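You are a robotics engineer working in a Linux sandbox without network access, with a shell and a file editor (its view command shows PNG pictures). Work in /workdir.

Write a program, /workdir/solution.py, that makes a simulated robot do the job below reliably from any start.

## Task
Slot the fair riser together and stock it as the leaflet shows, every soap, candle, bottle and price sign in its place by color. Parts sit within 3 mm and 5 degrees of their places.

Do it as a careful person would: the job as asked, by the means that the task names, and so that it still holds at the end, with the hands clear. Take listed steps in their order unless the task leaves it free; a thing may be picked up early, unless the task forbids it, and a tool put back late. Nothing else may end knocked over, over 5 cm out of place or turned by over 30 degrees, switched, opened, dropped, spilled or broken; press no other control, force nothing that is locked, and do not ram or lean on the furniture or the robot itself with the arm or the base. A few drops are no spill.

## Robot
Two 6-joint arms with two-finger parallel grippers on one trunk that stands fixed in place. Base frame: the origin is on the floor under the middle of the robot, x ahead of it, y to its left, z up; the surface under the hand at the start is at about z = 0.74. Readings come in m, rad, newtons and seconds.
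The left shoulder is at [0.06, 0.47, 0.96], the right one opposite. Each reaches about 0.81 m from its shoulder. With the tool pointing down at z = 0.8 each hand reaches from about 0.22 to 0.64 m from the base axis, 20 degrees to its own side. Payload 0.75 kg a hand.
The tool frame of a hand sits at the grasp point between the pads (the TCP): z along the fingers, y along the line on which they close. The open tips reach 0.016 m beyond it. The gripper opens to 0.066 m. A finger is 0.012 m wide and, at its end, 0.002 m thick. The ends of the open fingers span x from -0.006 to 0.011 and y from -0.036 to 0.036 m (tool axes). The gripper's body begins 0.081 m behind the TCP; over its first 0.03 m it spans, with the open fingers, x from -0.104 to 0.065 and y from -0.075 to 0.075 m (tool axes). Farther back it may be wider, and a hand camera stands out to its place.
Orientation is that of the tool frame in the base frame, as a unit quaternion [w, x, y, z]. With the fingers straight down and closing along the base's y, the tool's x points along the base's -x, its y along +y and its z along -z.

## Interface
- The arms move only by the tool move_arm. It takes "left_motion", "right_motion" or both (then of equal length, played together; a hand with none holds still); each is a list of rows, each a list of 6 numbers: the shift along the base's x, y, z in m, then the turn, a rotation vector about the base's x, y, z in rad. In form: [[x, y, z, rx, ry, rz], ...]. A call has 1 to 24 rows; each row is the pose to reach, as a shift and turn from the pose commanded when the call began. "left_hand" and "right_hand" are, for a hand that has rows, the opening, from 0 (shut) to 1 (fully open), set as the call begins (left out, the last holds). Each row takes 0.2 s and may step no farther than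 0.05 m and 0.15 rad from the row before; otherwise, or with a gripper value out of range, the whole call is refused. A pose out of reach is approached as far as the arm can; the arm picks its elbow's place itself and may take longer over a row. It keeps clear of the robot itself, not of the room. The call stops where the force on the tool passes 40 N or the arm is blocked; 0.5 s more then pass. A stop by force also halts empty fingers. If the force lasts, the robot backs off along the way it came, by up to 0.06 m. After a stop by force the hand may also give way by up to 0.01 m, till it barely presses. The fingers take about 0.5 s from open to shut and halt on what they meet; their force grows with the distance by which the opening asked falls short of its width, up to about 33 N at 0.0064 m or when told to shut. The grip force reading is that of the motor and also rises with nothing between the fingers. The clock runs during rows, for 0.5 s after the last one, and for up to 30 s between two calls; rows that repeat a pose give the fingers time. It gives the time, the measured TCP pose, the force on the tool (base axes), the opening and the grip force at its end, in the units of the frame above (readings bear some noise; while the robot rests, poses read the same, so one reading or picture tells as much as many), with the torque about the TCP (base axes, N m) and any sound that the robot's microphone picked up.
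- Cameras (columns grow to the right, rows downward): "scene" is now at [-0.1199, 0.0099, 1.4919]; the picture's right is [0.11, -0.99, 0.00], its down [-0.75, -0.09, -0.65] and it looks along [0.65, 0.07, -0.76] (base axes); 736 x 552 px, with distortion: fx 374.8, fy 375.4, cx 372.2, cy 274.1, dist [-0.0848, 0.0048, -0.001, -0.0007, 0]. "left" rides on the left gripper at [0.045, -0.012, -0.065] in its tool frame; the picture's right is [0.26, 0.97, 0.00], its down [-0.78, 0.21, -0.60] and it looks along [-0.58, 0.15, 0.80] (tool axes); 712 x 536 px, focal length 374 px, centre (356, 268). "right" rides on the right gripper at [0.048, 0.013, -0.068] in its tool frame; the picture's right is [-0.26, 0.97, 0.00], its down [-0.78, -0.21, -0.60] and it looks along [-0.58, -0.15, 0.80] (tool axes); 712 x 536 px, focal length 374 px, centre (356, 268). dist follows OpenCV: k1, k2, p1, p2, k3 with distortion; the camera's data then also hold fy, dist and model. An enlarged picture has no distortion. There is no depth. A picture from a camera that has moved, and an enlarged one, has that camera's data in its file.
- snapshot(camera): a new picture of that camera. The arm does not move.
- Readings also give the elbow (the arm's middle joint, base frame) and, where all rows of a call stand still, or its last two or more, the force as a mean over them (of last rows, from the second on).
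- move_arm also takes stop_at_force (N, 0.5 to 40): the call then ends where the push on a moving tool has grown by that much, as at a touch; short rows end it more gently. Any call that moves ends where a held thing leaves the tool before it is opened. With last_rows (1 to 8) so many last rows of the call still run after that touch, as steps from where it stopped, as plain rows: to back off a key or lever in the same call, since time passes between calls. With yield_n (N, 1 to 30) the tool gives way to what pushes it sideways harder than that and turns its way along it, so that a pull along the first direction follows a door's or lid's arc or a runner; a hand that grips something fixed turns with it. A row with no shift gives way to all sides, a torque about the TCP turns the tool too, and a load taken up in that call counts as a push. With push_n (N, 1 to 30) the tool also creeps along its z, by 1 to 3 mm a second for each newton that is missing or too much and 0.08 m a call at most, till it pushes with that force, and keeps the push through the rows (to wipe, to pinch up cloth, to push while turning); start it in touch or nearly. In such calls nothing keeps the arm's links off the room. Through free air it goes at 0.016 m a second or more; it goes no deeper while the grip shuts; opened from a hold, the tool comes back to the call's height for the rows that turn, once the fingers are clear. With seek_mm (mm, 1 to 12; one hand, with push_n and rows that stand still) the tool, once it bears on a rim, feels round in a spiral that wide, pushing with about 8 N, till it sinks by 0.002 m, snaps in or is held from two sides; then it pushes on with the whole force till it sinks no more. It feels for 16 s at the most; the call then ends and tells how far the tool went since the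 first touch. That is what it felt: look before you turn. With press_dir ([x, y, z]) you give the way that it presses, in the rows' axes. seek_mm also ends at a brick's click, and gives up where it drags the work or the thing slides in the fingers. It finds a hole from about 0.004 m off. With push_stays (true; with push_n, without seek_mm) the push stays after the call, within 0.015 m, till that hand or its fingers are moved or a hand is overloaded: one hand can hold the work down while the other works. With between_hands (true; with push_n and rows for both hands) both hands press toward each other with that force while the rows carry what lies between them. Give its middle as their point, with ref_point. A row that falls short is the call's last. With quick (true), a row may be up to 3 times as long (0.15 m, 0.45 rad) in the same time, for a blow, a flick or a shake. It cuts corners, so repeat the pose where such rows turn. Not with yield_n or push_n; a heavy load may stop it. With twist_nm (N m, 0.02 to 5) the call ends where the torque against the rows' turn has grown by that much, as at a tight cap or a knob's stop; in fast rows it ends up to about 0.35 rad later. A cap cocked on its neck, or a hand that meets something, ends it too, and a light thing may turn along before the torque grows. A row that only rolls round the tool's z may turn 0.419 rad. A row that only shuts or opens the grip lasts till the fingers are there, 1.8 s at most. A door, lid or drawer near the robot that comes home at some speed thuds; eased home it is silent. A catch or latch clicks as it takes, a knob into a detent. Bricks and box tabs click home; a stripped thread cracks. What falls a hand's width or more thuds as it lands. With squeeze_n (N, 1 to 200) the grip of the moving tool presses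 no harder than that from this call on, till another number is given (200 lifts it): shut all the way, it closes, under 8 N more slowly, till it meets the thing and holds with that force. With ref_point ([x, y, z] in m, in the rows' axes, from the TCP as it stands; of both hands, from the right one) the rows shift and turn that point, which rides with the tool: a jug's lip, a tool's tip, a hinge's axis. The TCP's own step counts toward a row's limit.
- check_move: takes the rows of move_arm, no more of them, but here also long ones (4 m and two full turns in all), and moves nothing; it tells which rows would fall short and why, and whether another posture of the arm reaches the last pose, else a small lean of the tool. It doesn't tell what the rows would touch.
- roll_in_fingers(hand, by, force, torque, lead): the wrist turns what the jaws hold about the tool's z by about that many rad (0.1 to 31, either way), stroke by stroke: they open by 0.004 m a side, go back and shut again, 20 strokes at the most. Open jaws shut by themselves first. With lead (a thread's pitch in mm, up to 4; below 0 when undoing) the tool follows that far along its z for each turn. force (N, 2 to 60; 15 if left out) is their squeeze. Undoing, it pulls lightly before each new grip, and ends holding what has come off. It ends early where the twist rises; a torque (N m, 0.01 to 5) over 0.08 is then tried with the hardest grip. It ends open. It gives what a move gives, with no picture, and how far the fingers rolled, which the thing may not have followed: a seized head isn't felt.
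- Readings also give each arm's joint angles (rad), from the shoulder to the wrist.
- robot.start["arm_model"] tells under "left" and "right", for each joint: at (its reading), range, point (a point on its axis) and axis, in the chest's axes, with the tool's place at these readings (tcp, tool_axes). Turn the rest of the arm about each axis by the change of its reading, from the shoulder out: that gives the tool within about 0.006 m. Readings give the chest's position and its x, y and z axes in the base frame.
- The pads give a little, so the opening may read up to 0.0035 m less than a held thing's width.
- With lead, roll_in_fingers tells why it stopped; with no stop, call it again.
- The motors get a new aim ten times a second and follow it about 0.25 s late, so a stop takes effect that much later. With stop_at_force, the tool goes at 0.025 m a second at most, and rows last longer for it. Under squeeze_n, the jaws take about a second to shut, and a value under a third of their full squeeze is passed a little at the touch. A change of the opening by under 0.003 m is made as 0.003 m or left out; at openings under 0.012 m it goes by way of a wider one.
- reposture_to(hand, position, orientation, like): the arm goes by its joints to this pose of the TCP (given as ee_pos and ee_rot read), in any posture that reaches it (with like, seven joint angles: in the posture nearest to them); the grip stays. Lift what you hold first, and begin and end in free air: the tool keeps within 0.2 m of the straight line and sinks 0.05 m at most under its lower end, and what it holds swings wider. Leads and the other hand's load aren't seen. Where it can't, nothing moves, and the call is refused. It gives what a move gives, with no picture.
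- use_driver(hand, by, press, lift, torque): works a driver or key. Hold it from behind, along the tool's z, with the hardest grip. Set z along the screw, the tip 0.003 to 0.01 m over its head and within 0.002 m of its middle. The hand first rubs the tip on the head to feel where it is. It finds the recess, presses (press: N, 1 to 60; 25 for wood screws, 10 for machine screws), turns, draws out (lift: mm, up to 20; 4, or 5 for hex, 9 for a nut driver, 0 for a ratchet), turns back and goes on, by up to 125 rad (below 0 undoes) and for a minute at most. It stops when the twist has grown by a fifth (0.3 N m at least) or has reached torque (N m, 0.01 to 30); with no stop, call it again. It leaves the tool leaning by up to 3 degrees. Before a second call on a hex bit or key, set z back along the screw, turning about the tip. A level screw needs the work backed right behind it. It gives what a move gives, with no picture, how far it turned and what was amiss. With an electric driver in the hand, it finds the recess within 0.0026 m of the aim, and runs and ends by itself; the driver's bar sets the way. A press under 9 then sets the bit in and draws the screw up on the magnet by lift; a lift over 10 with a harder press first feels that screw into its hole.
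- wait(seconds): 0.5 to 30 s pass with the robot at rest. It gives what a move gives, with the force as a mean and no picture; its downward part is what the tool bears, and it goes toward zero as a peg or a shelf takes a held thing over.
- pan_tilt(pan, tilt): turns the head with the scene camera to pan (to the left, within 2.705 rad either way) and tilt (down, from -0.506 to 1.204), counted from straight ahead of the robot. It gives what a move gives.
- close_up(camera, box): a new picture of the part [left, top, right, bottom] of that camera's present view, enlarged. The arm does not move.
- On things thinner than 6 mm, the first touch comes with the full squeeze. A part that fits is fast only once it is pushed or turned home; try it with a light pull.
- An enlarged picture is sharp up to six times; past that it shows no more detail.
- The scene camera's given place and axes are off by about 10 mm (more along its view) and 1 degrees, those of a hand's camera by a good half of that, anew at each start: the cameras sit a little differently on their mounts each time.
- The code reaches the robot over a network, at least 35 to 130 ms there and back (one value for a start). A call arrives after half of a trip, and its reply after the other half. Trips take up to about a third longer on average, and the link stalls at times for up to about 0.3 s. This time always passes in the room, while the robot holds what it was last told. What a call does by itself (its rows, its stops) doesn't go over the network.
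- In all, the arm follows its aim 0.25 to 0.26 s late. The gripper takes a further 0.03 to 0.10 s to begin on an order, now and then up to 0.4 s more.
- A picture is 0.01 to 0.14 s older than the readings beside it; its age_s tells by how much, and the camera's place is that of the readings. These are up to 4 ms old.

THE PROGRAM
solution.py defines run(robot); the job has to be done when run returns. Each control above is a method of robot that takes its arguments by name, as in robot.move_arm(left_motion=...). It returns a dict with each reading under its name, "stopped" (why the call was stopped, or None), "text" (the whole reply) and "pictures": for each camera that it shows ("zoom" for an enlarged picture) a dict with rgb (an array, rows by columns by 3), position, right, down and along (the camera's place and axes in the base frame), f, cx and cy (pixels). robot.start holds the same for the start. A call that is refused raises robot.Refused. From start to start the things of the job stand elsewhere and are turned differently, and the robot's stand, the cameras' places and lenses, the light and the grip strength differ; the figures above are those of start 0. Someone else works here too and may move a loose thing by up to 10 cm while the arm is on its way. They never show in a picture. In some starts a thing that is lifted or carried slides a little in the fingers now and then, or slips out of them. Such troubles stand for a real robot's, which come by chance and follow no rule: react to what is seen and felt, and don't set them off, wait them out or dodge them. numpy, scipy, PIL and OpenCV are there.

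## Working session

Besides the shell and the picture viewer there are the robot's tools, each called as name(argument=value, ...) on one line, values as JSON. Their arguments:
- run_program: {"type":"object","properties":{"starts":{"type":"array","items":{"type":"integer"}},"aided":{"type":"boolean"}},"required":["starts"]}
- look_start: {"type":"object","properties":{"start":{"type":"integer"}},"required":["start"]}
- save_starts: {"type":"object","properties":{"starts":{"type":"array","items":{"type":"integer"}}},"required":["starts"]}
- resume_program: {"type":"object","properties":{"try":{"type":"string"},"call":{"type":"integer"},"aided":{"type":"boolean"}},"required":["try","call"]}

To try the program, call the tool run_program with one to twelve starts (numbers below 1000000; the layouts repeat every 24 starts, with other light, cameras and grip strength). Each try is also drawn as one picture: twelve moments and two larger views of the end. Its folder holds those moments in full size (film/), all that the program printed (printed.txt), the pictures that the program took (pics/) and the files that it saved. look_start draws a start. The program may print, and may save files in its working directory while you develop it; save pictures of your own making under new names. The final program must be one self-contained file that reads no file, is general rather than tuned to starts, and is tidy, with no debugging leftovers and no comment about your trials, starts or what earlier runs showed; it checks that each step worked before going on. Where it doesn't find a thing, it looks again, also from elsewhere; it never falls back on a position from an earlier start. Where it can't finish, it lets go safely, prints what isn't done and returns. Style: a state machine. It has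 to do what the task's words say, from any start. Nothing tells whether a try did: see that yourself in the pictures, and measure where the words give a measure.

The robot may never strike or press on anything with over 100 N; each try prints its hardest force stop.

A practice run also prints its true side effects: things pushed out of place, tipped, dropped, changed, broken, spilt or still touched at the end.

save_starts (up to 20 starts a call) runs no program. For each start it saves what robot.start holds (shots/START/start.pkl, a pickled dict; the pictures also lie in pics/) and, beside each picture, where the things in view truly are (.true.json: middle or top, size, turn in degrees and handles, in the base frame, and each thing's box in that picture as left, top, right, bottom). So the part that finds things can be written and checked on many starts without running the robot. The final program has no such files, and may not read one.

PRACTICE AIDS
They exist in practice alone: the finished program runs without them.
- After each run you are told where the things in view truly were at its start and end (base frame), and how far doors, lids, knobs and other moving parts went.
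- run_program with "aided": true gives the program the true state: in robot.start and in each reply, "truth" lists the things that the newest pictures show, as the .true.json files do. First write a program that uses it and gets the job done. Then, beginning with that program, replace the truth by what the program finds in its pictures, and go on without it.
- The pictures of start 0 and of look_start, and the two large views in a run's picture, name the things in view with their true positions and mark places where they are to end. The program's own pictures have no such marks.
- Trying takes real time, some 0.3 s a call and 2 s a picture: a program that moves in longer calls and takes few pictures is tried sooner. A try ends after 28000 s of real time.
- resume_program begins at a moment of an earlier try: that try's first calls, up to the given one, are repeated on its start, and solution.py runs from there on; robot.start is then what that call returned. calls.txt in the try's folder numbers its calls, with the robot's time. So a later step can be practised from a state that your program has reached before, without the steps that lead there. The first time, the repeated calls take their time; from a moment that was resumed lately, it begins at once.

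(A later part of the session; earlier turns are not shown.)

```bash
cd /workdir/dev; cat src/e_vision.py src/h_workplace.py
```

```text
# ---------------------------------------------------------------- fitting shapes to pictures

class View:
    """One picture with the pose of its camera; `screens` are the parts of the robot as they stood."""

    def __init__(self, picture, eye_pose, screens=(), arm=None):
        self.rgb = picture["rgb"]
        self.focal = float(picture["f"])
        self.centre = np.array([picture["cx"], picture["cy"]]) - 0.5
        self.size = np.array(self.rgb.shape[1::-1])
        self.pose, self.screens, self.arm = eye_pose, list(screens), arm

    @cached_property
    def smooth(self):
        return cv2.GaussianBlur(self.rgb.astype(np.float32), (0, 0), 0.7)

    @cached_property
    def usable(self):
        """The pixels that lie well inside the picture; a stitched one has black gaps."""
        filled = cv2.dilate(self.rgb.max(2), np.ones((5, 5)))
        return cv2.erode(filled, np.ones((15, 15)), borderValue=0) > 0

    @property
    def eye(self):
        return self.pose[:3, 3]

    def project(self, points):
        seen = apply(inverse(self.pose), points)
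        return seen[..., :2] / np.maximum(seen[..., 2:], 1e-4) * self.focal + self.centre, seen[..., 2]

    def rays(self, pixels):
        flat = (np.atleast_2d(pixels) - self.centre) / self.focal
        return np.c_[flat, np.ones(len(flat))] @ self.pose[:3, :3].T

    def inside(self, pixels, depth):
        columns, rows = np.clip(pixels, 0, self.size - 1).astype(int).T
        return (depth > 0.02) & self.usable[rows, columns]

    def shows(self, points, bodies):
        return self.inside(*self.project(points)) & ~hidden(self.eye, points, bodies + self.screens)


def sample(image, pixels):
    """The image's values at an array of pixel rows."""
    return cv2.remap(image, pixels.astype(np.float32), None, cv2.INTER_LINEAR)


def hidden(eye, points, bodies):
    """Which points the bodies hide from the eye."""
    result = np.zeros(len(points), bool)
    if not len(points):
        return result
    rays = points - eye
    lengths = np.linalg.norm(rays, axis=1)
    for body in bodies:
        to_centre = body.centre - eye
        nearest = np.clip(rays @ to_centre / lengths, 0, lengths)
        passing = to_centre @ to_centre - 2 * nearest * (rays @ to_centre) / lengths + nearest ** 2
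        index = np.nonzero((passing < body.shape.radius ** 2) & ~result)[0]
        if len(index):
            start, local = apply(inverse(body.pose), eye), rays[index] @ body.pose[:3, :3]
            for solid in body.shape.solids:
                result[index] |= solid.crossed(start, local)
    return result


def facing(shape, eyes, index=slice(None)):
    """Which edge samples would show from eyes in the shape's frame, if nothing hid them."""
    edges, kind = shape.edges[index], shape.edge_kind[index]
    a, b = (eyes @ edges[:, i].T > (edges[:, i] * edges[:, 0]).sum(1) for i in (2, 3))
    return np.where(kind == OUTLINE, a ^ b, np.where(kind == SHARP, a | b, a & b))


def visible_edges(view, thing, bodies, gap):
    """Edge samples that show in the view, about `gap` pixels apart."""
    index = np.nonzero(facing(thing.shape, apply(inverse(thing.pose), view.eye)))[0]
    edges = thing.shape.edges[index]
    pixels, depth = view.project(apply(thing.pose, edges[:, 0]))
    onward = view.project(apply(thing.pose, edges[:, 0] + edges[:, 1] * Shape.EDGE_STEP * MM))[0]
    step = np.minimum(np.linalg.norm(onward - pixels, axis=1), gap) * view.inside(pixels, depth)
    index = index[np.diff(np.floor(np.cumsum(step) / gap), prepend=0) > 0]
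    probes = apply(thing.pose, thing.shape.edges[index, 4])
    return index[~hidden(view.eye, probes, bodies + view.screens)]


def edge_peaks(view, pixels, tangents, normals, reach, count=5):
    """The strongest steps of colour across each edge sample: their offsets and weights."""
    steps = np.arange(-reach - 2, reach + 3, dtype=np.float32)
    across = pixels[:, None] + steps[:, None] * normals[:, None]
    profile = sum(sample(view.smooth, np.clip(across + along * tangents[:, None], 0, view.size - 1))
                  for along in (-2, 0, 2)) / 3
    slope = np.linalg.norm(profile[:, 2:] - profile[:, :-2], axis=2) / 2
    before, at, after = slope[:, :-2], slope[:, 1:-1], slope[:, 2:]
    offset = steps[2:-2] + np.clip((before - after) / np.minimum(2 * (before - 2 * at + after), -1e-6), -.5, .5)
    weight = np.where((at >= before) & (at > after), at * at / (at * at + 25), 0)
    best = np.argsort(-weight, axis=1)[:, :count]
    return np.take_along_axis(offset, best, 1), np.take_along_axis(weight, best, 1)


class Unknown:
    """A rigid motion to be found, shared by views and things, with its expected covariance."""

    def __init__(self, members, pivot, covariance):
        self.members = list(members)
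        self.pivot = np.array(pivot, float)
        self.prior = self.covariance = covariance
        self.root = np.linalg.cholesky(covariance)
        self.state = np.zeros(6)

    def move(self, step):
        change = self.root @ step
        motion = twist(change, self.pivot)
        self.pivot, self.state = self.pivot + change[:3], self.state + step
        for member in self.members:
            member.pose = motion @ member.pose

    def effect(self, points, directions):
        """How far the points move along the directions for each unit of the state."""
        return np.c_[directions, np.cross(points - self.pivot, directions)] @ self.root


class Fit:
    """Moves the unknowns till the things' edges lie on the edges in the views."""

    def __init__(self, views, things, bodies, unknowns, seed=0):
        self.views, self.things, self.bodies, self.unknowns = views, things, bodies, unknowns
        self.random = np.random.default_rng(seed)
        self.seen = {}
        rows = self.measure(2, 8)[0]
        for i, unknown in enumerate(unknowns):
            spread = np.linalg.norm(rows[:, 6 * i:6 * i + 6], axis=1)
            reach = min(2.5 * np.percentile(spread[spread > 0], 75), 90) if spread.any() else 0
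            while reach > 7:
                self.search(i, int(reach))
                self.seen = {}
                reach /= 2.5
        for reach, widths in ((8, (3, 2.5, 2, 1.5)), (5, (1.5, 1.2, 1, 1)), (4, (1, .8, .8))):
            self.descend(reach, widths)
            self.seen = {} if reach == 8 else self.seen
        for i, unknown in enumerate(unknowns):
            unknown.covariance = unknown.root @ self.covariance[6 * i:6 * i + 6, 6 * i:6 * i + 6] @ unknown.root.T

    def measure(self, reach, gap, only=None):
        """For every edge sample: its motion in pixels per unknown, and the edges found near it."""
        rows, offsets, weights = [np.zeros((0, 6 * len(self.unknowns)))], [np.zeros((0, 5))], [np.zeros((0, 5))]
        trust, slack, self.groups = [np.zeros(0)], [np.zeros(0)], []
        for view, thing in itertools.product(self.views, self.things):
            if only and (thing in only.members) == (view in only.members):
                continue
            if (view, thing, gap) not in self.seen:
                self.seen[view, thing, gap] = visible_edges(view, thing, self.bodies, gap)
            index = self.seen[view, thing, gap]
            if not len(index):
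                continue
            edges = thing.shape.edges[index]
            points = apply(thing.pose, edges[:, 0])
            pixels, depth = view.project(points)
            tangents = view.project(apply(thing.pose, edges[:, 0] + 1e-4 * edges[:, 1]))[0] - pixels
            tangents /= np.linalg.norm(tangents, axis=1)[:, None] + 1e-12
            normals = np.c_[-tangents[:, 1], tangents[:, 0]]
            gain = np.c_[normals * view.focal, -(normals * (pixels - view.centre)).sum(1)]
            gain = gain / depth[:, None] @ view.pose[:3, :3].T
            offset, weight = edge_peaks(view, pixels, tangents, normals, reach)
            signs = [(thing in u.members) - (view in u.members) for u in self.unknowns]
            rows.append(np.hstack([sign * u.effect(points, gain) if sign else np.zeros((len(index), 6))
                                   for sign, u in zip(signs, self.unknowns)]))
            offsets.append(offset)
            weights.append(weight)
            trust.append(thing.shape.edge_trust[index])
            slack.append(0.2 * MM * view.focal / depth)
            self.groups.append((view, thing, len(index)))
        self.trust, self.slack = np.concatenate(trust), np.concatenate(slack)
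        return np.vstack(rows), np.vstack(offsets), np.vstack(weights)

    def search(self, i, reach, tries=1200):
        """A random search over one unknown's linearised motion, narrowing round by round."""
        unknown = self.unknowns[i]
        rows, offsets, weights = self.measure(reach, 8, unknown)
        if not len(rows):
            return
        some = self.random.permutation(len(rows))[:300]
        rows, offsets = rows[some, 6 * i:6 * i + 6], offsets[some]
        weights = weights[some] * self.trust[some, None] / self.trust[some].mean()
        steps, mean, spread = np.arange(-reach, reach + 1), np.zeros(6), np.eye(6)
        for width in np.geomspace(max(reach / 5, 1.5), max(reach / 20, 1.2), 6):
            gain = (weights[..., None] * np.exp(-0.5 * ((steps - offsets[..., None]) / width) ** 2)).max(1)
            gain -= gain.mean(1, keepdims=True)
            gain[:, [0, -1]] = 0
            root = np.linalg.cholesky(spread + 1e-9 * np.eye(6))
            trials = np.vstack([mean, mean + self.random.standard_normal((tries, 6)) @ root.T])
            column = np.clip(np.rint(trials @ rows.T).astype(int) + reach, 0, 2 * reach)
            score = gain[np.arange(len(rows)), column].mean(1) - 0.002 * ((trials + unknown.state) ** 2).sum(1)
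            best = trials[np.argsort(-score)[:tries // 40]]
            mean, spread = best[:8].mean(0), 1.5 * np.cov(best.T)
        unknown.move(mean)

    def descend(self, reach, widths):
        """Reweighted least squares on the nearest strong edge of each sample."""
        rows, offsets, weights = self.measure(reach, 5)
        state = np.concatenate([u.state for u in self.unknowns])
        step, every = np.zeros(len(state)), np.arange(len(rows))
        for width in widths:
            errors = offsets - (rows @ step)[:, None]
            matches = weights * np.exp(-0.5 * errors ** 2 / (width ** 2 + self.slack[:, None] ** 2))
            best = matches.argmax(1)
            self.match = matches[every, best]
            weighted = rows.T * (self.match * self.trust / (2 + 4 * self.slack ** 2))
            self.covariance = np.linalg.inv(weighted @ rows + np.eye(len(step)))
            step = step + self.covariance @ (weighted @ errors[every, best] - step - state)
        for unknown, part in zip(self.unknowns, step.reshape(-1, 6)):
            unknown.move(part)

    def score(self, things=None, view=None):
        """The share of the visible edges that were found, and how many samples that rests on."""
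        chosen = np.concatenate([np.zeros(0)] + [np.full(n, (things is None or t in things) and view in (None, v))
                                                 for v, t, n in self.groups]) * self.trust
        return (chosen * self.match).sum() / max(chosen.sum(), 8), chosen.sum()

    def quality(self, keys):
        """The worst score of the key things or of the rest in any view; what hardly shows counts little."""
        rest = [thing for thing in self.things if thing not in keys]
        scores = [self.score(group, view) for group in (keys, rest) for view in self.views]
        return min([(share * count + 0.75 * 15) / (count + 15) for share, count in scores] + [self.score(keys or None)[0]])


# ---------------------------------------------------------------- what stands where

PARKED = {"left": frame([0.36, 0.40, 1.17], [0.35, -0.1, -1], LEFT),
          "right": frame([0.33, -0.27, 1.2], [0.35, 0.2, -1], LEFT)}
PANORAMA_FOCAL = 900
TURNING_ROOM = bare_shape((-260, 170, -165, 250, -9, 40))
SURE_MARK, FAIR_MARK, LEAST_MARK = 0.3, 0.12, 0.06
GOOD_FIT, FAIR_FIT = 0.64, 0.5
# Tries at a fit: a factor for how far off the thing may be, and a share of the first doubt about the arms.
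# With the whole of that doubt, a try begins at a random pose of the arm.
NEAR_TRIES = ((1, 0), (1, 0), (1, 0.01), (1, 0.01), (1, 0.1), (1, 0.1), (1, 0.5), (1, 1))
FIRST_TRIES = ((1, 0.01),) + ((1, 1),) * 23
WIDE_TRIES = NEAR_TRIES[:2] + ((2.5, 0), (2.5, 0), (5, 0), (5, 0)) + NEAR_TRIES[2:]
Outcome = namedtuple("Outcome", "rank quality found mistrust of_arms of_things poses", defaults=(0, 0, 0, 0, (), (), None))


class Thing(Body):
    """A part of the kit, due at a step of the leaflet, which belongs at `seat` in the frame of `support`.

    It may wait in one of `slots`. It enters `depth` millimetres and is let go `drop` millimetres short of that.
    """

    def __init__(self, step, name, shape, support=None, seat=None, depth=0, slots=(), drop=0):
        super().__init__(name, shape)
        self.step, self.support, self.seat, self.slots = step, support, seat, slots
        self.depth, self.drop = depth * MM, drop * MM
        self.mark, self.last_pose = 0, None
        self.seated = False

    def lose(self):
        if self.pose is not None:
            self.last_pose = self.pose
        self.pose, self.mark, self.seated = None, 0, False


def kit():
    """The parts in the order of the leaflet's steps."""
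    base = Thing(1, "base", base_shape())
    side = side_shape()
    things = [base] + [Thing(2, f"{name} side", side, base, place(0, y, 3), 11, RACK_SLOTS)
                       for name, y in (("left", 136), ("right", -136))]
    shelves = {goods: Thing(3 + tier / 10, f"{goods} shelf", shelf_shape(goods), base, place(x, 0, z + 3, -90), 12)
               for tier, (goods, (x, z)) in enumerate(STEPS.items())}
    things += shelves.values()
    things.append(Thing(4, "header", board_shape("slate", 56, 20), base, place(111, 0, 186, 90), 42, RACK_SLOTS))
    things.append(Thing(4, "rail", board_shape("coral", 26, 12.5), base, place(-111, 0, 14, 90), 25, RACK_SLOTS, drop=7))
    for step, goods, shape in ((5, "bottle", bottle_shape), (5, "candle", candle_shape), (6, "soap", soap_shape)):
        things += [Thing(step, f"{colour} {goods}", shape(colour), shelves[goods], place(x, 0, POCKET_FLOOR), 5)
                   for colour, x in zip(COLOURS[goods], POCKETS_X)]
    return things + [Thing(7, f"{colour} sign", sign_shape(colour), shelves[goods], place(SIGN_X, 0, SIGN_FLOOR),
                           12 - SIGN_FLOOR, HOLDER_SLOTS) for goods, colour in SIGN_COLOURS.items()]


class Workplace:
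    """The bench and the things on it, as the cameras have shown them."""

    def __init__(self, rig):
        self.rig = rig
        self.bench = Body("bench", bench_shape(), pose([0.5, 0.14, TRAY_TOP]))
        self.room = Body("room", room_shape(), self.bench.pose)
        self.things = kit()
        self.base, self.sides, self.signs = self.things[0], self.things[1:3], self.things[-3:]

    def known(self, but=None):
        return [thing for thing in self.things if thing.pose is not None and thing is not but]

    def neighbours(self, bodies, within):
        """The loose things that could stand elsewhere and are so near to the bodies, the nearest first."""
        gaps = {thing: clearance(apply(thing.pose, thing.shape.probes)[None], 0, bodies, 0.1)[0] for thing in self.known()
                if thing.shape.stands_alone and not thing.seated and thing.name != bodies[0].name}
        return sorted((thing for thing in gaps if gaps[thing] < within), key=gaps.get)

    def room_for(self, thing, rise):
        """The room that the thing needs: where it lies, raised by so much, and for the base the room to turn it."""
        turning = [Body(thing.name, TURNING_ROOM, self.bench.pose)] * (thing is self.base)
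        return [Body(thing.name, thing.shape, shifted(thing.pose, UP * rise))] + turning

    def hindrances(self, thing):
        """The loose things that lie on the thing or in its way."""
        return self.neighbours(self.room_for(thing, 6 * MM), -3 * MM)

    def riser(self):
        return [self.base] + [thing for thing in self.things[1:] if thing.seated]

    def obstacles(self, arm, but=None):
        return self.known(but) + [self.bench, self.room] + self.rig.other(arm).bodies()

    def seat_of(self, thing):
        """Where the thing belongs; what spans the two sides is set by them."""
        seat = thing.support.pose @ thing.seat
        if self.bearers(thing) is self.sides:
            left, right = (apply(side.pose, thing.seat[:3, 3] - UP * side.seat[2, 3]) for side in self.sides)
            seat = pose((left + right) / 2, align(self.base.pose[:3, 1], unit(left - right)) @ seat[:3, :3])
        return seat

    def is_home(self, thing, shift=2.5 * MM, angle=4 * DEG):
        if thing.pose is not None and thing is self.base:
            return len(self.riser()) > 1 or (np.array(apart(thing.shape, thing.pose, self.bench.pose)) < (25 * MM, 4 * DEG)).all()
        if thing.pose is None or not self.is_ready_for(thing):
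            return False
        return (np.array(apart(thing.shape, thing.pose, self.seat_of(thing))) < (shift, angle)).all()

    def bearers(self, thing):
        """The parts that hold the thing when it is home."""
        return self.sides if thing.support is self.base and thing not in self.sides else [thing.support]

    def is_ready_for(self, thing):
        return all(bearer.seated for bearer in self.bearers(thing))

    def panorama(self):
        """The whole table, stitched from three enlarged pictures."""
        tiles = [self.rig.view(corners(0.2, 0.78, y - 0.2, y + 0.2, 0.74, 0.8)) for y in (0.58, 0.15, -0.28)]
        bounds = np.vstack([(np.array([(0, 0), tile.size]) - tile.centre) / tile.focal for tile in tiles])
        centre, size = -bounds.min(0) * PANORAMA_FOCAL, (np.ptp(bounds, axis=0) * PANORAMA_FOCAL).astype(int)
        rgb = np.zeros((*size[::-1], 3), np.uint8)
        for tile in tiles:
            scale = PANORAMA_FOCAL / tile.focal
            cv2.warpAffine(tile.rgb, np.c_[scale * np.eye(2), centre - scale * tile.centre], size, rgb,
                           borderMode=cv2.BORDER_TRANSPARENT)
        picture = {"rgb": rgb, "f": PANORAMA_FOCAL, "cx": centre[0] + 0.5, "cy": centre[1] + 0.5}
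        return View(picture, self.rig.head, self.rig.bodies())

    def find_bench(self, view):
        """Finds the tray with its rack, and from it the head camera's true pose."""
        finder, shape, given = Finder(view, self.bench, self.room, []), self.bench.shape, view.pose
        finder.prepare(shape, finder.covered(view.screens))
        turns = about(2, finder.random.uniform(-0.07, 0.07, 20000))
        centres = finder.random.uniform((0.3, -0.2, TRAY_TOP), (0.7, 0.45, TRAY_TOP), (20000, 3)) + turns @ shape.centre
        guesses = finder.breed(shape, lambda places: np.full(len(places), TRAY_TOP + shape.box[:, 2].min()), turns, centres)
        both, results = [self.bench, self.room], []

        def fit_from(guess):
            self.bench.pose, self.room.pose, view.pose = guess, guess, given
            for shift in (12, 5):
                unknowns = [Unknown(bodies, guess[:3, 3], doubt((shift, shift, 0), (0, 0, shift * share)))
                            for bodies, share in ((both, 0.25), ([self.room], 0.06))]
                fit = Fit([view], both, both, unknowns + [Unknown([view], view.eye, doubt(10, 0.9))], len(results))
            results.append((fit.score()[0], self.bench.pose, self.room.pose, view.pose))
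            results.sort(key=lambda result: -result[0])

        for guess in guesses[:3] * 2:
            fit_from(guess)
        for offset in ((0, 20), (0, -20), (15, 0), (-15, 0), (0, 40), (0, -40), (0, 10), (0, -10)):
            fit_from(results[0][1] @ place(*offset))
        score, self.bench.pose, self.room.pose, view.pose = results[0]
        if score < 0.42:
            raise Setback("the tray is not in view")
        self.rig.head = view.pose

    def seek(self, view, things, enough=SURE_MARK):
        """Checks the things as far as the view shows them, and searches it for those whose mark is not enough."""
        finder = Finder(view, self.bench, self.room, self.known())
        things = sorted(things, key=lambda t: (not t.shape.bears_things, -t.shape.radius.round(1), np.ptp(t.shape.box[:, 2])))
        guesses = {thing: [] if thing.pose is None else [thing.pose] for thing in things}
        for thing in things:
            others = self.known(but=thing)
            if thing.pose is not None and finder.paint_match(thing, others)[1] > 0.4:
                mark, found = finder.best_of(thing, [thing.pose], others)
                if mark < min(FAIR_MARK, thing.mark / 2) or apart(thing.shape, thing.pose, found.pose)[0] > 6 * MM:
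                    thing.lose()
        for thing in things:
            if thing.mark >= enough or thing.seated:
                continue
            others = self.known(but=thing)
            slots = [self.bench.pose @ slot for slot in thing.slots]
            guesses[thing] += [slot @ half_turn for slot in slots for half_turn in HALF_TURNS
                               if all(np.linalg.norm(slot[:3, 3] - other.pose[:3, 3]) > 15 * MM for other in others)]
            mark, found = finder.best_of(thing, guesses[thing], others)
            if mark < (FAIR_MARK if thing.slots and thing.last_pose is None else enough):
                mark, found = max((mark, found), finder.search(thing, others), key=lambda result: result[0])
            if mark > max(thing.mark, LEAST_MARK):
                thing.pose, thing.doubt, thing.mark = found.pose, found.doubt + doubt((2.5, 2.5, 0.5), (0.3, 0.3, 1)), mark
                if thing is self.base and self.read_lettering(view):
                    thing.pose = (finder.best_of(thing, [thing.pose], others)[1] or thing).pose
                if thing in self.signs and not finder.is_slotted(thing, thing.pose):
                    last = thing.pose if thing.last_pose is None else thing.last_pose
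                    thing.pose = max(thing.pose @ SIGN_ROLLS, key=lambda rolled: rolled[:3, 2] @ last[:3, 2])
                    self.read_price(view, thing)

    def read_price(self, view, sign):
        """Rolls what is known of the nearly square sign if its price shows that another edge is the top."""
        outward = sign.pose[:3, 1] * np.sign((view.eye - sign.centre) @ sign.pose[:3, 1])
        votes = np.zeros(len(SIGN_ROLLS))
        for i, roll in enumerate(SIGN_ROLLS):
            points = apply(sign.pose @ roll, SIGN_FACE) + 2.5 * MM * outward
            shown = view.shows(points + MM * outward, self.known(but=sign))
            if shown.mean() > 0.6 and outward @ unit(view.eye - sign.centre) > 0.3:
                tones = sample(view.smooth, view.project(points[shown])[0][None]).mean(2).ravel() + 1
                ink = ((tones / np.median(tones) - 1) * (1 if sign.name == "blue sign" else -1)).clip(0)
                spread = np.cov(ink, PRICE_FIELD[shown]) + np.diag([0.0004, 0.01])
                votes[i] = spread[0, 1] / np.sqrt(spread[0, 0] * spread[1, 1])
        if votes.max() > max(0.35, 1.4 * votes[0]):
            sign.pose, sign.seated = sign.pose @ SIGN_ROLLS[votes.argmax()], False

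    def read_lettering(self, view):
        """Turns what is known of the base round if the word on its front shows at the other edge."""
        vote = 0
        for sign, half_turn in zip((1, -1), HALF_TURNS):
            points = apply(self.base.pose @ half_turn, LETTERING)
            shown = view.shows(points + MM * UP, self.known(but=self.base))
            if shown.mean() > 0.6:
                dark, light = np.percentile(sample(view.smooth, view.project(points[shown])[0][None]).mean(2), (4, 96))
                vote += sign * (1 - dark / light - 0.25)
        if vote < -0.08:
            self.base.pose = self.base.pose @ HALF_TURNS[1]
        return vote < -0.08

    def observe(self, views, loose=(), tries=WIDE_TRIES, guesses=()):
        """Fits the arms, the riser and the loose things to the views; returns 0 if the fit is poor.

        The first loose thing is the one that matters: it is tried farther and farther off, and at the guesses,
        its paint tells which try is best, and the share of its edges that were found is returned.
        """
        loose, key = list(loose), list(loose)[:1]
        arms = [arm for arm in self.rig.arms if arm.load in loose or any(view.arm is arm for view in views)]
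        marks = [thing for thing in self.known() if thing in loose or thing.mark > SURE_MARK and thing.shape.radius > 0.1
                 and all(thing is not arm.load for arm in self.rig.arms)]
        leeways = {thing: thing.doubt for thing in loose} | {arm.load: arm.grip_doubt(1.5, 2, 0.2) for arm in self.rig.arms if arm.load}
        finders = [(Finder(view, self.bench, self.room, self.known()), thing) for view in views for thing in key]
        before, best = {member: member.pose for member in self.known() + self.rig.arms + views}, Outcome()
        for count, (guess, (scale, mistrust)) in enumerate([(None, each) for each in tries] + [(each, (3, 0)) for each in guesses]):
            if guess is not None:
                loose[0].pose = guess
            of_arms = [arm.unknown(views, mistrust) for arm in arms]
            for unknown in of_arms * (mistrust == 1):
                unknown.move(RANDOM.normal(0, 0.7, 6))
            of_things = [Unknown(self.riser(), self.base.centre, self.base.doubt)] if self.base in marks else []
            of_things += [Unknown([thing], thing.centre, thing.doubt + (scale ** 2 - 1) * leeways.get(thing, 0))
                          for thing in marks if thing is not self.base and (thing in loose or not thing.seated)]
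            unknowns = of_arms + of_things + [Unknown([view], view.eye, doubt(1, 0.1)) for view in views if not view.arm]
            if count % 2 and views[1:]:
                Fit(views[1:], key, self.known(), [unknown for unknown in of_things if unknown.members == key], count)
            fit = Fit(views, marks + [self.bench], self.known() + [self.bench], unknowns, count)
            quality = fit.quality(key) - 0.003 * count
            paint = sum(finder.painted(thing, self.known(but=thing)) for finder, thing in finders) / len(views)
            rank = quality + 0.7 * paint - 0.012 * scale
            if quality > (GOOD_FIT if mistrust else FAIR_FIT) and rank > best.rank:
                best = Outcome(rank, quality, fit.score(key or None)[0], mistrust, of_arms, of_things,
                               {member: member.pose for member in before})
            put_back(before)
            if best.quality > GOOD_FIT:
                break
        put_back(best.poses or before)
        for arm, unknown in zip(arms, best.of_arms):
            arm.learn(unknown, best.mistrust, best.quality > (GOOD_FIT + FAIR_FIT) / 2)
        for unknown in best.of_things:
            unknown.members[0].doubt = unknown.covariance + doubt((0.2, 0.2, 0.05), (0.02, 0.02, 0.05))
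        return best.found


def put_back(poses):
    for member, old_pose in poses.items():
        member.pose = old_pose
```

```bash
cd /workdir/dev; cat src/j_job.py
```

```text
# ---------------------------------------------------------------- the job

MOST_SETBACKS, MOST_MISSES, MOST_STROKES = 14, 8, 20
HOVER, HOME = 3 * MM, 3 * MM
SEARCH_SPOTS = [(x, y) for x in (-140, 40, 170) for y in (-420, -210, 0, 210, 420)]


def misfit(thing, goal):
    """How far the thing's feet lie sideways from where the goal would put them."""
    feet = thing.shape.feet
    return abs((apply(thing.pose, feet) - apply(goal, feet))[:, :2]).max()


def round_about(point, reach):
    return point + corners(-1, 1, -1, 1, -0.5, 0.5) * reach


class Job:
    """The state machine: each state does one step, checks it, and returns the next state."""

    def __init__(self, robot):
        self.rig = Rig(robot)
        self.workplace = Workplace(self.rig)
        self.planner = Planner(self.workplace)
        self.due = self.thing = self.arm = self.hold = self.seating = self.goal = None
        self.setbacks, self.misses, self.clearing = Counter(), 0, False

    def run(self, state):
        while state:
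            try:
                state = state()
            except Setback as setback:
                print(f"{state.__name__}: {setback}")
                self.setbacks[self.due] += 1
                state = self.recover if self.setbacks[self.due] < MOST_SETBACKS + 4 else self.give_up

    # ---- moves and looks that the states share

    def travel(self, arm, q):
        if abs(q - arm.q).max() > 0.04:
            arm.follow(self.planner.find_path(arm, q))

    def park(self, arm):
        q = solve_joints(arm.side, PARKED[arm.side])
        self.travel(arm, q)
        if arm.adrift:
            arm.jump(q)

    def let_go(self, arm):
        """Opens the fingers a little and draws them back."""
        arm.hold(None)
        arm.set_opening(arm.opening + RELEASE_SPARE + 2 * MM)
        arm.draw_back(STAND_OFF)

    def look_from(self, arm, points, distance):
        """Takes the arm's camera to where it sees the points; None if it can't get there."""
        q = self.planner.choose_viewpoint(arm, points, distance)
        if q is None:
            return None
        self.park(self.rig.other(arm))
        self.travel(arm, q)
        if arm.opening < FULL_OPENING - 3 * MM:
            arm.set_opening(FULL_OPENING)
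        return self.rig.view(arm=arm)

    def look_at_seat(self):
        """Finds how the thing lies to its seat, by both cameras or else by the head's; tells whether it was seen."""
        thing, workplace = self.thing, self.workplace
        points = np.vstack([round_about(point, 0.025) for point in (*thing.box, *apply(workplace.seat_of(thing), thing.shape.box))])
        views = [self.rig.view(points), self.rig.view(arm=self.arm)]
        loose = [thing] + [bearer for bearer in workplace.bearers(thing) if bearer is not workplace.base]
        return bool(workplace.observe(views, loose) or workplace.observe(views[:1], loose, NEAR_TRIES[:2]))

    def find_load(self):
        if not self.look_at_seat():
            raise Setback(f"the {self.thing.name} is not seen in the hand")

    def measure_load(self, shift, tilt):
        """Finds the held thing after a move in which it may have slid and turned by so much."""
        self.thing.doubt = self.arm.grip_doubt(shift, tilt)
        self.expect_jolt()
        self.find_load()

    def measure_feet(self):
        """How far the held thing's feet are beside and above the place where it is to be let go."""
        self.measure_load(1.5, 2)
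        thing, seat = self.thing, self.workplace.seat_of(self.thing)
        heights = (apply(thing.pose, thing.shape.feet) - apply(seat, thing.shape.feet))[:, 2]
        return misfit(thing, seat), heights.max() - thing.drop

    def expect_jolt(self):
        """Widens the doubt about the arm, the base and what holds the thing, which a touch may have shifted."""
        base = self.workplace.base
        self.arm.flaw_doubt += 0.002 * FLAW_DOUBT
        base.doubt = base.doubt + doubt((1.2, 1.2, 0), (0, 0, 0.3))
        for bearer in self.workplace.bearers(self.thing):
            if bearer is not base:
                sway = doubt((0.4, 0.4, 0.1), (0.7 if bearer in self.workplace.sides else 0.1, 0.1, 0.15))
                bearer.doubt = doubt_about(bearer, bearer.pose[:3, 3], bearer.pose[:3, :3], sway)

    # ---- states: finding out what is to be done

    def survey(self):
        for arm in self.rig.arms:
            arm.jump(solve_joints(arm.side, PARKED[arm.side]))
        self.rig.turn_head(0.1, 0.88)
        view = self.workplace.panorama()
        self.workplace.find_bench(view)
        self.workplace.seek(view, self.workplace.things)
        return self.calibrate

    def calibrate(self):
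        """Each hand looks over its half of the table, which shows its arm's flaws and what the head can't see."""
        workplace = self.workplace
        for arm, spots in zip(self.rig.arms, (((-150, 60), (0, 330)), ((0, -190), (30, -400)))):
            tries = FIRST_TRIES
            for spot in (None, *spots):
                if spot:
                    view = self.look_from(arm, round_about((workplace.bench.pose @ place(*spot, 25))[:3, 3], 0.05), 0.27)
                else:
                    view = self.rig.view(arm=arm)
                if view and workplace.observe([view], tries=tries):
                    tries = NEAR_TRIES
                    workplace.seek(view, [thing for thing in workplace.things if thing.mark < SURE_MARK])
                    if workplace.base.pose is not None:
                        workplace.read_lettering(view)
            if tries is FIRST_TRIES:
                raise Setback(f"the {arm.side} hand's camera does not make out the table")
        workplace.base.seated = workplace.is_home(workplace.base)
        return self.review

    def review(self):
        """With the hands clear, checks that everything is where it was left."""
        for arm in self.rig.arms:
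            self.park(arm)
        view = self.workplace.panorama()
        self.workplace.observe([view])
        self.workplace.seek(view, self.workplace.things)
        for sign in self.workplace.signs:
            if sign.seated:
                self.workplace.read_price(view, sign)
        return self.choose

    def choose(self):
        waiting = [thing for thing in self.workplace.things if not thing.seated]
        if not waiting:
            return None
        thing = self.due = self.thing = min(waiting, key=lambda t: (t.step, self.setbacks[t] // 2))
        if self.setbacks[thing] >= MOST_SETBACKS:
            return self.report
        unsure = thing.mark < SURE_MARK or self.setbacks[thing] or self.workplace.is_home(thing, 20 * MM, 20 * DEG)
        return self.locate if unsure else self.plan

    def locate(self):
        """Looks for the thing with a hand's camera: where it was last seen, then all over the table."""
        thing, workplace = self.thing, self.workplace
        spots = [(workplace.bench.pose @ place(*spot, 20))[:3, 3] for spot in SEARCH_SPOTS]
        last_pose = thing.last_pose if thing.pose is None else thing.pose
        if last_pose is not None:
            last_place = apply(last_pose, thing.shape.centre)
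            spots = [last_place] + sorted(spots, key=lambda spot: np.linalg.norm(spot - last_place))
        thing.mark = min(thing.mark, FAIR_MARK)
        for spot in spots:
            arms = sorted(self.rig.arms, key=lambda arm: np.linalg.norm(spot - SHOULDER[arm.side]))
            view = next(filter(None, (self.look_from(arm, round_about(spot, 0.04), 0.2 + thing.shape.radius / 2) for arm in arms)), None)
            if view:
                workplace.observe([view])
                workplace.seek(view, [thing], enough=1)
                if thing.mark > (FAIR_MARK + SURE_MARK) / 2 and workplace.observe([view], [thing], NEAR_TRIES):
                    break
        if thing.mark < FAIR_MARK:
            raise Setback(f"the {thing.name} is not found")
        thing.seated = workplace.is_home(thing)
        return self.review if thing.seated else self.plan

    # ---- states: taking the thing

    def plan(self):
        """Chooses an arm and a hold for the thing that is due; if it is hemmed in, for clearing it or a neighbour."""
        thing, planner, workplace = self.due, self.planner, self.workplace
        hindrances, pick = workplace.hindrances(thing), None
        if not hindrances and thing is workplace.base:
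            pick = planner.choose_towing()
        elif not hindrances:
            self.seating = planner.seating_holds(thing)
            pick = planner.choose_pick(thing, self.seating) or planner.choose_pick(thing, self.seating)
        self.clearing = not pick
        if self.clearing:
            self.setbacks[thing] += 1
            for thing in hindrances or [thing, *workplace.neighbours([thing], 30 * MM)]:
                movable = thing.shape.stands_alone and not workplace.hindrances(thing)
                if pick := movable and planner.choose_clearing(thing, workplace.room_for(self.due, 15 * MM)):
                    break
            else:
                raise Setback(f"no way to take the {self.due.name}")
        self.thing, (_, self.arm, self.hold) = thing, pick
        self.park(self.rig.other(self.arm))
        return self.approach

    def approach(self):
        """Brings the hand before the thing and then close to it, and checks at both places where the thing is."""
        arm, thing, hold = self.arm, self.thing, self.hold.tools[0]
        self.travel(arm, arm.joints_for(backed(thing.pose @ hold, STAND_OFF)))
        arm.set_opening(self.hold.openings(RELEASE_SPARE if thing is self.workplace.base else PICK_SPARE)[0])
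        if self.lies_as_expected():
            arm.glide(backed(thing.pose @ hold, STAND_OFF - 8 * MM), rest=0)
            arm.glide(backed(thing.pose @ hold, 24 * MM))
            if self.lies_as_expected():
                return self.grasp
            arm.draw_back(STAND_OFF / 2)
        if thing.pose is None:
            raise Setback(f"the {thing.name} is not where it was")
        return self.approach if self.rig.other(arm).load else self.plan

    def lies_as_expected(self):
        """Looks at the thing from the hand; if the fit is in doubt, searches the picture for it."""
        thing, workplace = self.thing, self.workplace
        view, expected = self.rig.view(arm=self.arm), thing.pose
        if self.rig.other(self.arm).load:
            if not workplace.observe([view], [thing]):
                raise Setback(f"the {thing.name} is not seen in the other hand")
        else:
            thing.doubt = thing.doubt + doubt((1.5, 1.5, 0.3), (0.2, 0.2, 1))
            if workplace.observe([view], [thing]) < GOOD_FIT:
                thing.mark = min(thing.mark, FAIR_MARK)
                workplace.seek(view, [thing], enough=1)
                if thing.pose is None or not workplace.observe([view], [thing], NEAR_TRIES[:2]):
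                    thing.lose()
                    return False
                thing.pose = turned_like(thing.shape, expected, thing.pose)
        return (np.array(apart(thing.shape, expected, thing.pose)) < (8 * MM, 10 * DEG)).all()

    def grasp(self):
        arm, thing, giver = self.arm, self.thing, self.rig.other(self.arm)
        arm.glide(thing.pose @ self.hold.tools[0], step=10 * MM)
        arm.set_opening(0)
        if not -4 * MM < arm.opening - self.hold.widths[0] < 2.5 * MM:
            raise Setback(f"the fingers have missed the {thing.name}")
        self.misses = 0
        if thing is self.workplace.base:
            return self.tow
        grip = inverse(arm.pose) @ thing.pose
        pinch = apply(grip @ self.hold.tools[0], PINCH_POINT)
        squaring = pose(pinch * (1, 0, 1), align((grip @ self.hold.tools[0])[:3, 1], LEFT)) @ pose(-pinch)
        thing.pose, arm.width = arm.pose @ squaring @ grip, arm.opening
        arm.hold(thing)
        thing.doubt = arm.grip_doubt(2, 2.5)
        if giver.load:
            self.let_go(giver)
            self.park(giver)
        else:
            arm.retreat(UP * lift_of(thing))
        return self.put_away if self.clearing else self.route

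    def tow(self):
        """Leads the base a stroke along its way and looks where it has got to; lets go where the hold no longer serves."""
        arm, base, hold = self.arm, self.thing, self.hold.tools[0]
        way, *grip = self.planner.choose_towing((arm, self.hold)) or [[]]
        self.misses += 1
        if len(way) < 2 or grip != [arm, self.hold] or self.misses > MOST_STROKES:
            arm.glide(base.pose @ hold, learning=0)
            self.let_go(arm)
            self.setbacks[base] += 0.5
            base.seated = self.workplace.is_home(base)
            return self.review
        goal = way[:4][-1]
        stroke = difference(base.pose @ hold, goal @ hold)
        lead = np.r_[4 * MM * unit(stroke[:3]), 0, 0, stroke[5].clip(-7 * DEG, 7 * DEG)]
        arm.glide(twist(lead, (goal @ hold)[:3, 3]) @ goal @ hold, step=8 * MM, learning=0)
        base.pose = shifted(goal, (arm.pose - goal @ hold)[:3, 3] * (1, 1, 0))
        base.doubt = doubt_about(base, arm.pose[:3, 3], np.eye(3), doubt((2, 2, 0.3), (0.1, 0.1, 2)))
        if not self.workplace.observe([self.rig.view(round_about(base.centre, 0.2))], [base]):
            raise Setback("the base is not where it was led")
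        return self.tow

    def route(self):
        """Takes the thing to its seat if this hold suits that, else to where it can be taken anew."""
        arm, thing = self.arm, self.thing
        held = Holds([inverse(arm.grip)], [arm.width], [0])
        costs = self.planner.seat_costs(arm, thing, held)[:, 0] + lever_cost(thing.shape, held.tools[0])
        best = (costs.min(), None, None)
        for least, _, transfer in self.planner.transfers(thing) * 3:
            if best[0] > least + 3:
                best = min(best, transfer(thing, arm, held, self.seating) or best, key=lambda option: option[0])
        if not np.isfinite(best[0]):
            raise Setback(f"no way to pass the {thing.name} on")
        _, self.hold, self.goal = best
        if self.goal is not None:
            return self.hand_over if self.hold else self.set_down
        thing.pose = thing.pose @ inverse(thing.shape.symmetries[costs.argmin()])
        arm.hold(thing)
        return self.bring

    def hand_over(self):
        self.travel(self.arm, self.arm.joints_for(self.goal @ inverse(self.arm.grip)))
        self.arm = self.rig.other(self.arm)
        return self.approach

    def set_down(self):
        arm, thing, tool = self.arm, self.thing, self.goal @ inverse(self.arm.grip)
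        self.travel(arm, arm.joints_for(shifted(tool, UP * 0.03)))
        arm.glide(shifted(tool, UP * 0.01))
        arm.nudge(UP * (tool[2, 3] - arm.pose[2, 3] - 2 * MM))
        self.let_go(arm)
        thing.pose, thing.doubt = self.goal, doubt((2.5, 2.5, 0.5), (0.4, 0.4, 3))
        return self.review if self.clearing else self.plan

    # ---- states: seating the thing

    def bring(self):
        arm, thing = self.arm, self.thing
        entry = shifted(self.workplace.seat_of(thing), self.planner.entry_of(thing))
        self.travel(arm, arm.joints_for(entry @ inverse(arm.grip)))
        self.measure_load(2.5, 3)
        return self.align

    def align(self):
        """Holds the thing just over its seat till the cameras show it in line."""
        arm, thing, workplace = self.arm, self.thing, self.workplace
        for bearer in workplace.bearers(thing):
            bearer.seated = bearer is workplace.base or workplace.is_home(bearer, 4 * MM, 2.5 * DEG)
        if not workplace.is_ready_for(thing):
            return self.put_away
        rise = UP * (thing.depth + HOVER) + RANDOM.normal(0, min(self.misses // 2, 3) * 0.3 * MM, 3) * (1, 1, 0)
        for look in range(3):
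            goal = shifted(workplace.seat_of(thing), rise)
            for attempt in range(7):
                if look and misfit(thing, goal) < (0.45 + 0.05 * attempt) * MM:
                    break
                first = not look and not attempt
                arm.settle(shifted(goal, UP * 4 * MM * first) @ inverse(arm.grip), 0.8 if first else 0.35)
                if not look and attempt:
                    break
            if look and not attempt:
                break
            if look < 2:
                thing.doubt = thing.doubt + arm.grip_doubt(0.5, 0.5) / 10
                self.find_load()
        return self.insert

    def insert(self):
        """Lowers the thing into its seat, and goes on for as long as it sinks."""
        arm, thing, workplace = self.arm, self.thing, self.workplace
        floor, top = workplace.seat_of(thing)[2, 3] + thing.drop, thing.pose[2, 3]
        heights, step = np.linspace(top, floor - 2 * MM, int((top - floor + 2 * MM) / 0.014) + 2, retstep=True)
        for height in heights[1:]:
            arm.nudge(UP * step)
            if thing.pose[2, 3] > height + 5 * MM:
                break
        aside, above = self.measure_feet()
        if aside > HOME:
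            return self.withdraw
        if above < HOME:
            return self.release
        if above < thing.depth - thing.drop - 4 * MM:
            return self.insert if thing.pose[2, 3] < top - 4 * MM else self.withdraw
        return self.feel if self.misses and workplace.bearers(thing) is not workplace.sides else self.withdraw

    def feel(self):
        """The thing stands on the rim of its seat: feels round for the opening."""
        self.arm.feel_round()
        return self.release if max(self.measure_feet()) < HOME else self.withdraw

    def withdraw(self):
        arm, thing = self.arm, self.thing
        arm.retreat(UP * (self.workplace.seat_of(thing)[2, 3] + thing.depth + 12 * MM - thing.pose[2, 3]))
        self.misses += 1
        if self.misses >= MOST_MISSES:
            raise Setback(f"the {thing.name} does not go in")
        self.measure_load(1, 1.5)
        return self.align

    def release(self):
        thing, workplace = self.thing, self.workplace
        self.let_go(self.arm)
        thing.pose, thing.doubt = workplace.seat_of(thing), SEATED_DOUBT
        self.expect_jolt()
        thing.seated = self.look_at_seat() and workplace.is_home(thing)
        if not thing.seated:
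            raise Setback(f"the {thing.name} has not stayed in its place")
        return self.review

    # ---- states: when something has gone wrong

    def recover(self):
        """Sorts out what the hands hold, takes them clear, and starts the step afresh."""
        for arm in self.rig.arms:
            if arm.has_lost_load():
                arm.load.lose()
                arm.hold(None)
            arm.width = arm.opening
        holder = next((arm for arm in self.rig.arms if arm.load), None)
        for arm in self.rig.arms:
            cramped = arm.gaps(arm.q[None], arm.opening, self.workplace.obstacles(arm, but=arm.load), arm.load)[0] < 8 * MM
            if arm is not holder:
                if cramped or arm.load or arm.opening < SHUT:
                    self.let_go(arm)
                if holder:
                    self.park(arm)
        if not holder:
            return self.review if self.due else self.survey
        self.arm, self.misses = holder, 0
        if holder.gaps(holder.q[None], holder.opening, self.workplace.obstacles(holder, but=holder.load), holder.load)[0] < 8 * MM:
            holder.retreat(UP * (self.thing.depth + 15 * MM))
        if holder.adrift:
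            holder.jump(holder.q)
        return self.inspect

    def inspect(self):
        """Finds anew how the thing sits in the fingers, where it may have slid or swung."""
        arm, thing, count = self.arm, self.thing, self.setbacks[self.due]
        if count >= MOST_SETBACKS or count % 4 == 0 and thing.shape.stands_alone:
            return self.put_away
        views = [self.rig.view(round_about(arm.pose[:3, 3], 0.05 + 1.5 * thing.shape.radius)), self.rig.view(arm=arm)]
        pinch = apply(arm.pose, PINCH_POINT)
        guesses = [twist(np.r_[-UP * drop * MM, arm.pose[:3, 1] * angle * DEG], pinch) @ thing.pose
                   for angle in (0, -15, 15, -30, 30, -45, 45, -65, 65, -90, 90) for drop in (0, 14)]
        thing.doubt = arm.grip_doubt(2.5, 3)
        if not self.workplace.observe(views, [thing], guesses=guesses):
            self.travel(arm, self.planner.choose_display(arm))
            raise Setback(f"the {thing.name} is not seen in the hand")
        return self.put_away if self.clearing else self.route

    def put_away(self):
        """Puts the held thing on the table, to take it afresh or to leave it."""
        arm, thing = self.arm, self.thing
        reserved = self.workplace.room_for(self.due, 15 * MM) if self.clearing else []
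        poses, costs = self.planner.places_to_leave(thing, arm, Holds([inverse(arm.grip)], [arm.width], [0]), reserved)
        if not len(poses):
            raise Setback(f"no room to put the {thing.name} down")
        self.goal, self.clearing = poses[costs.argmin()], True
        return self.set_down

    def give_up(self):
        """Lowers whatever is still held till it touches something, and lets it go there."""
        for arm in self.rig.arms:
            with suppress(Setback):
                if arm.load:
                    arm.touch_down()
                    self.let_go(arm)
        return self.report

    def report(self):
        print("Not done:", ", ".join(thing.name for thing in self.workplace.things if not thing.seated))


def run(robot):
    job = Job(robot)
    job.run(job.survey)
```

```bash
cd /workdir/dev; cat t36.py; cat dv.py; cat t13.py
```

```text
# first calibration of an arm from each of its looks, with reset flaws
from dv import *
import re
def tries(run,n,N,amp):
    w,views,loose,a,k=fitcase(run,n); arm=views[0].arm
    if run=='036_start52' and n in(10,12): w0=fitcase(run,8)[0]; [setattr(t,'pose',t0.pose) or setattr(t,'doubt',t0.doubt) for t,t0 in zip(w.things,w0.things)]
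    old=arm.pose; arm.flaws=np.zeros(15); arm.flaw_doubt=FLAW_DOUBT.copy(); arm.pose=arm.tool_at(arm.q); views[0].pose=arm.pose@arm.mount
    for b in views[0].screens[:2]: b.pose=arm.pose@inverse(old)@b.pose
    marks=[t for t in w.known() if t.mark>SURE_MARK and t.shape.radius>0.1]
    before={m:m.pose for m in w.known()+w.rig.arms+views}; out=[]
    for c in range(N):
        u=arm.unknown(views,0); U=[u]+[Unknown([t],t.centre,t.doubt) for t in marks]
        if c: u.move(amp*np.random.default_rng(c).standard_normal(6))
        f=Fit(views,marks+[w.bench],w.known()+[w.bench],U,c); out.append(f.quality([])); put_back(before)
    return np.array(out)
for run in sys.argv[1:]:
    L=open('/workdir/runs/%s/log.txt'%run).read(); L=L[L.index('CALIBRATE'):L.index('REVIEW')]
    print(run[4:],' | '.join('%d: %.2f %d max bad %.2f'%(n,o[0],(o[1:]>.68).sum(),o[o<.68].max(initial=0)) for n in map(int,re.findall(r'\[\s*(\d+)\s+\d+\]\s+observe',L)) for o in [tries(run,n,9,1)]),flush=True)
import os
os.environ.setdefault('OPENBLAS_NUM_THREADS','1')
import sys,glob,pickle,json,time
from PIL import Image
__name__='sol'; CFG={}
for f in sorted(glob.glob('/workdir/dev/src/*.py'))+(['/workdir/dev/harness.py']): exec(compile(open(f).read().replace('state = state()','state = self.enter(state)').split('@wrap(Rig')[0],f,'exec'))
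sys.modules['sol']=types.ModuleType('sol'); sys.modules['sol'].__dict__.update(globals())
campose=camera_pose
def load(run): return pickle.load(open(f'/workdir/runs/{run}/log.pkl','rb'))
def state(run,n,at='*'): return undump(sorted(glob.glob('/workdir/runs/%s/s%04d_%s.pkl'%(run,n,at)),key=os.path.getmtime)[0])[0]
def fitcase(run,n):
    w,views,loose,a,k=undump('/workdir/runs/%s/f%04d.pkl'%(run,n))
    for v in views: v.rgb=cv2.imdecode(v.rgb,1)
    return w,views,loose,a,k
def overlay(v,things,bodies=None,k=1,gap=3,screens=False):
    im=cv2.resize(v.rgb,None,fx=k,fy=k,interpolation=cv2.INTER_CUBIC)
    for t in things:
        i=visible_edges(v,t,things if bodies is None else bodies,gap)
        for u,kd in zip((v.project(apply(t.pose,t.shape.edges[i,0]))[0]+0.5)*k-0.5,t.shape.edge_kind[i]): cv2.circle(im,(int(round(u[0])),int(round(u[1]))),0 if k<2 else 1,(255,0,255) if kd!=INNER else (0,0,255),-1)
    for b in v.screens if screens else ():
        for s in b.shape.solids:
            u,z=v.project(apply(b.pose,s.corners))
            if z.min()>0.005: cv2.polylines(im,[cv2.convexHull((u*k).astype(np.int32))],True,(0,255,0),1)
    return im
def mont(ims,cols,name='a',scale=1):
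    ims=[np.array(Image.open(i).convert('RGB')) if isinstance(i,str) else i for i in ims]
    ims=[cv2.resize(i,None,fx=scale,fy=scale,interpolation=cv2.INTER_AREA) for i in ims]
    h=max(i.shape[0] for i in ims); w=max(i.shape[1] for i in ims); W=np.zeros((h*((len(ims)+cols-1)//cols),w*cols,3),np.uint8)
    for k,i in enumerate(ims): W[k//cols*h:k//cols*h+i.shape[0],k%cols*w:k%cols*w+i.shape[1]]=i
    Image.fromarray(W).save(f'/workdir/v/{name}.png')
def truth(st):
    th={}
    for t in json.load(open(f'/workdir/shots/{st%24}/pics/000_scene.true.json'))['things']: th.setdefault(t['name'],[]).append(t)
    return th
def dstitch(pics,f=900,size=(1560,640),aim=(0.47,0.13,0.77)):
    eye=np.array(pics[0]['position']); z=unit(np.array(aim)-eye); T=frame(eye,z,np.cross(z,-LEFT))
    K=np.array([[f,0,size[0]/2-.5],[0,f,size[1]/2-.5],[0,0,1]]); out=np.zeros((size[1],size[0],3),np.uint8)
    for p in pics:
        Kp=np.array([[p['f'],0,p['cx']-.5],[0,p['f'],p['cy']-.5],[0,0,1]]); H=Kp@campose(p)[:3,:3].T@T[:3,:3]@np.linalg.inv(K)
        cv2.warpPerspective(p['rgb'],H,size,out,cv2.INTER_LINEAR|cv2.WARP_INVERSE_MAP,cv2.BORDER_TRANSPARENT)
    return View(dict(rgb=out,f=f,cx=size[0]/2,cy=size[1]/2),T)
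SURV=[1,2,5,6,7,9,12,14,17,19,22,23]
def pano(st):
    _,p=load(f'012_start{st}'); return dstitch([p['t%d'%i] for i in range(4)]),p
def holdtxt(t, h): return 'at %s z %s y %s' % ((apply(h.tools[0], PINCH_POINT) * 1e3).round(0), h.tools[0][:3, 2], h.tools[0][:3, 1])
# replay observe with details of each try: python t13.py run:n ...
from dv import *
import dv
REC=[]
q0=Fit.quality
def quality(self,keys):
    q=q0(self,keys); w=CUR[0]; rest=[t for t in self.things if t not in keys]
    pm=[]
    if keys:
        for v in self.views:
            if v not in FD: FD[v]=Finder(v,w.bench,w.room,w.known())
            pm.append('%.2f/%.1f'%FD[v].paint_match(keys[0],w.known(but=keys[0])))
    REC.append('  q%.2f key %s rest %s paint %s %s'%(q,' '.join('%.2f/%.0f'%self.score(keys,v) for v in self.views),' '.join('%.2f/%.0f'%self.score(rest,v) for v in self.views),' '.join(pm),mm(difference(CUR[1],keys[0].pose)) if keys else ''))
    if DET: REC.append('      '+' '.join('%s:%s %.2f/%.0f'%('S' if not v.arm else 'h',t.name[:6],*self.score([t],v)) for v,t,n in self.groups))
    return q
Fit.quality=quality; CUR=[0,0]; FD={}; DET=int(os.environ.get('D',0))
for a in sys.argv[1:]:
    run,n=a.split(':'); w,views,loose,aa,k=fitcase(run,int(n)); CUR[:]=[w,loose[0].pose if loose else None]; REC.clear()
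    r=w.observe(views,loose,*aa,**k); print(a,loose and loose[0].name,'%.2f'%r); print('\n'.join(REC[:int(os.environ.get('N',99))]))
```

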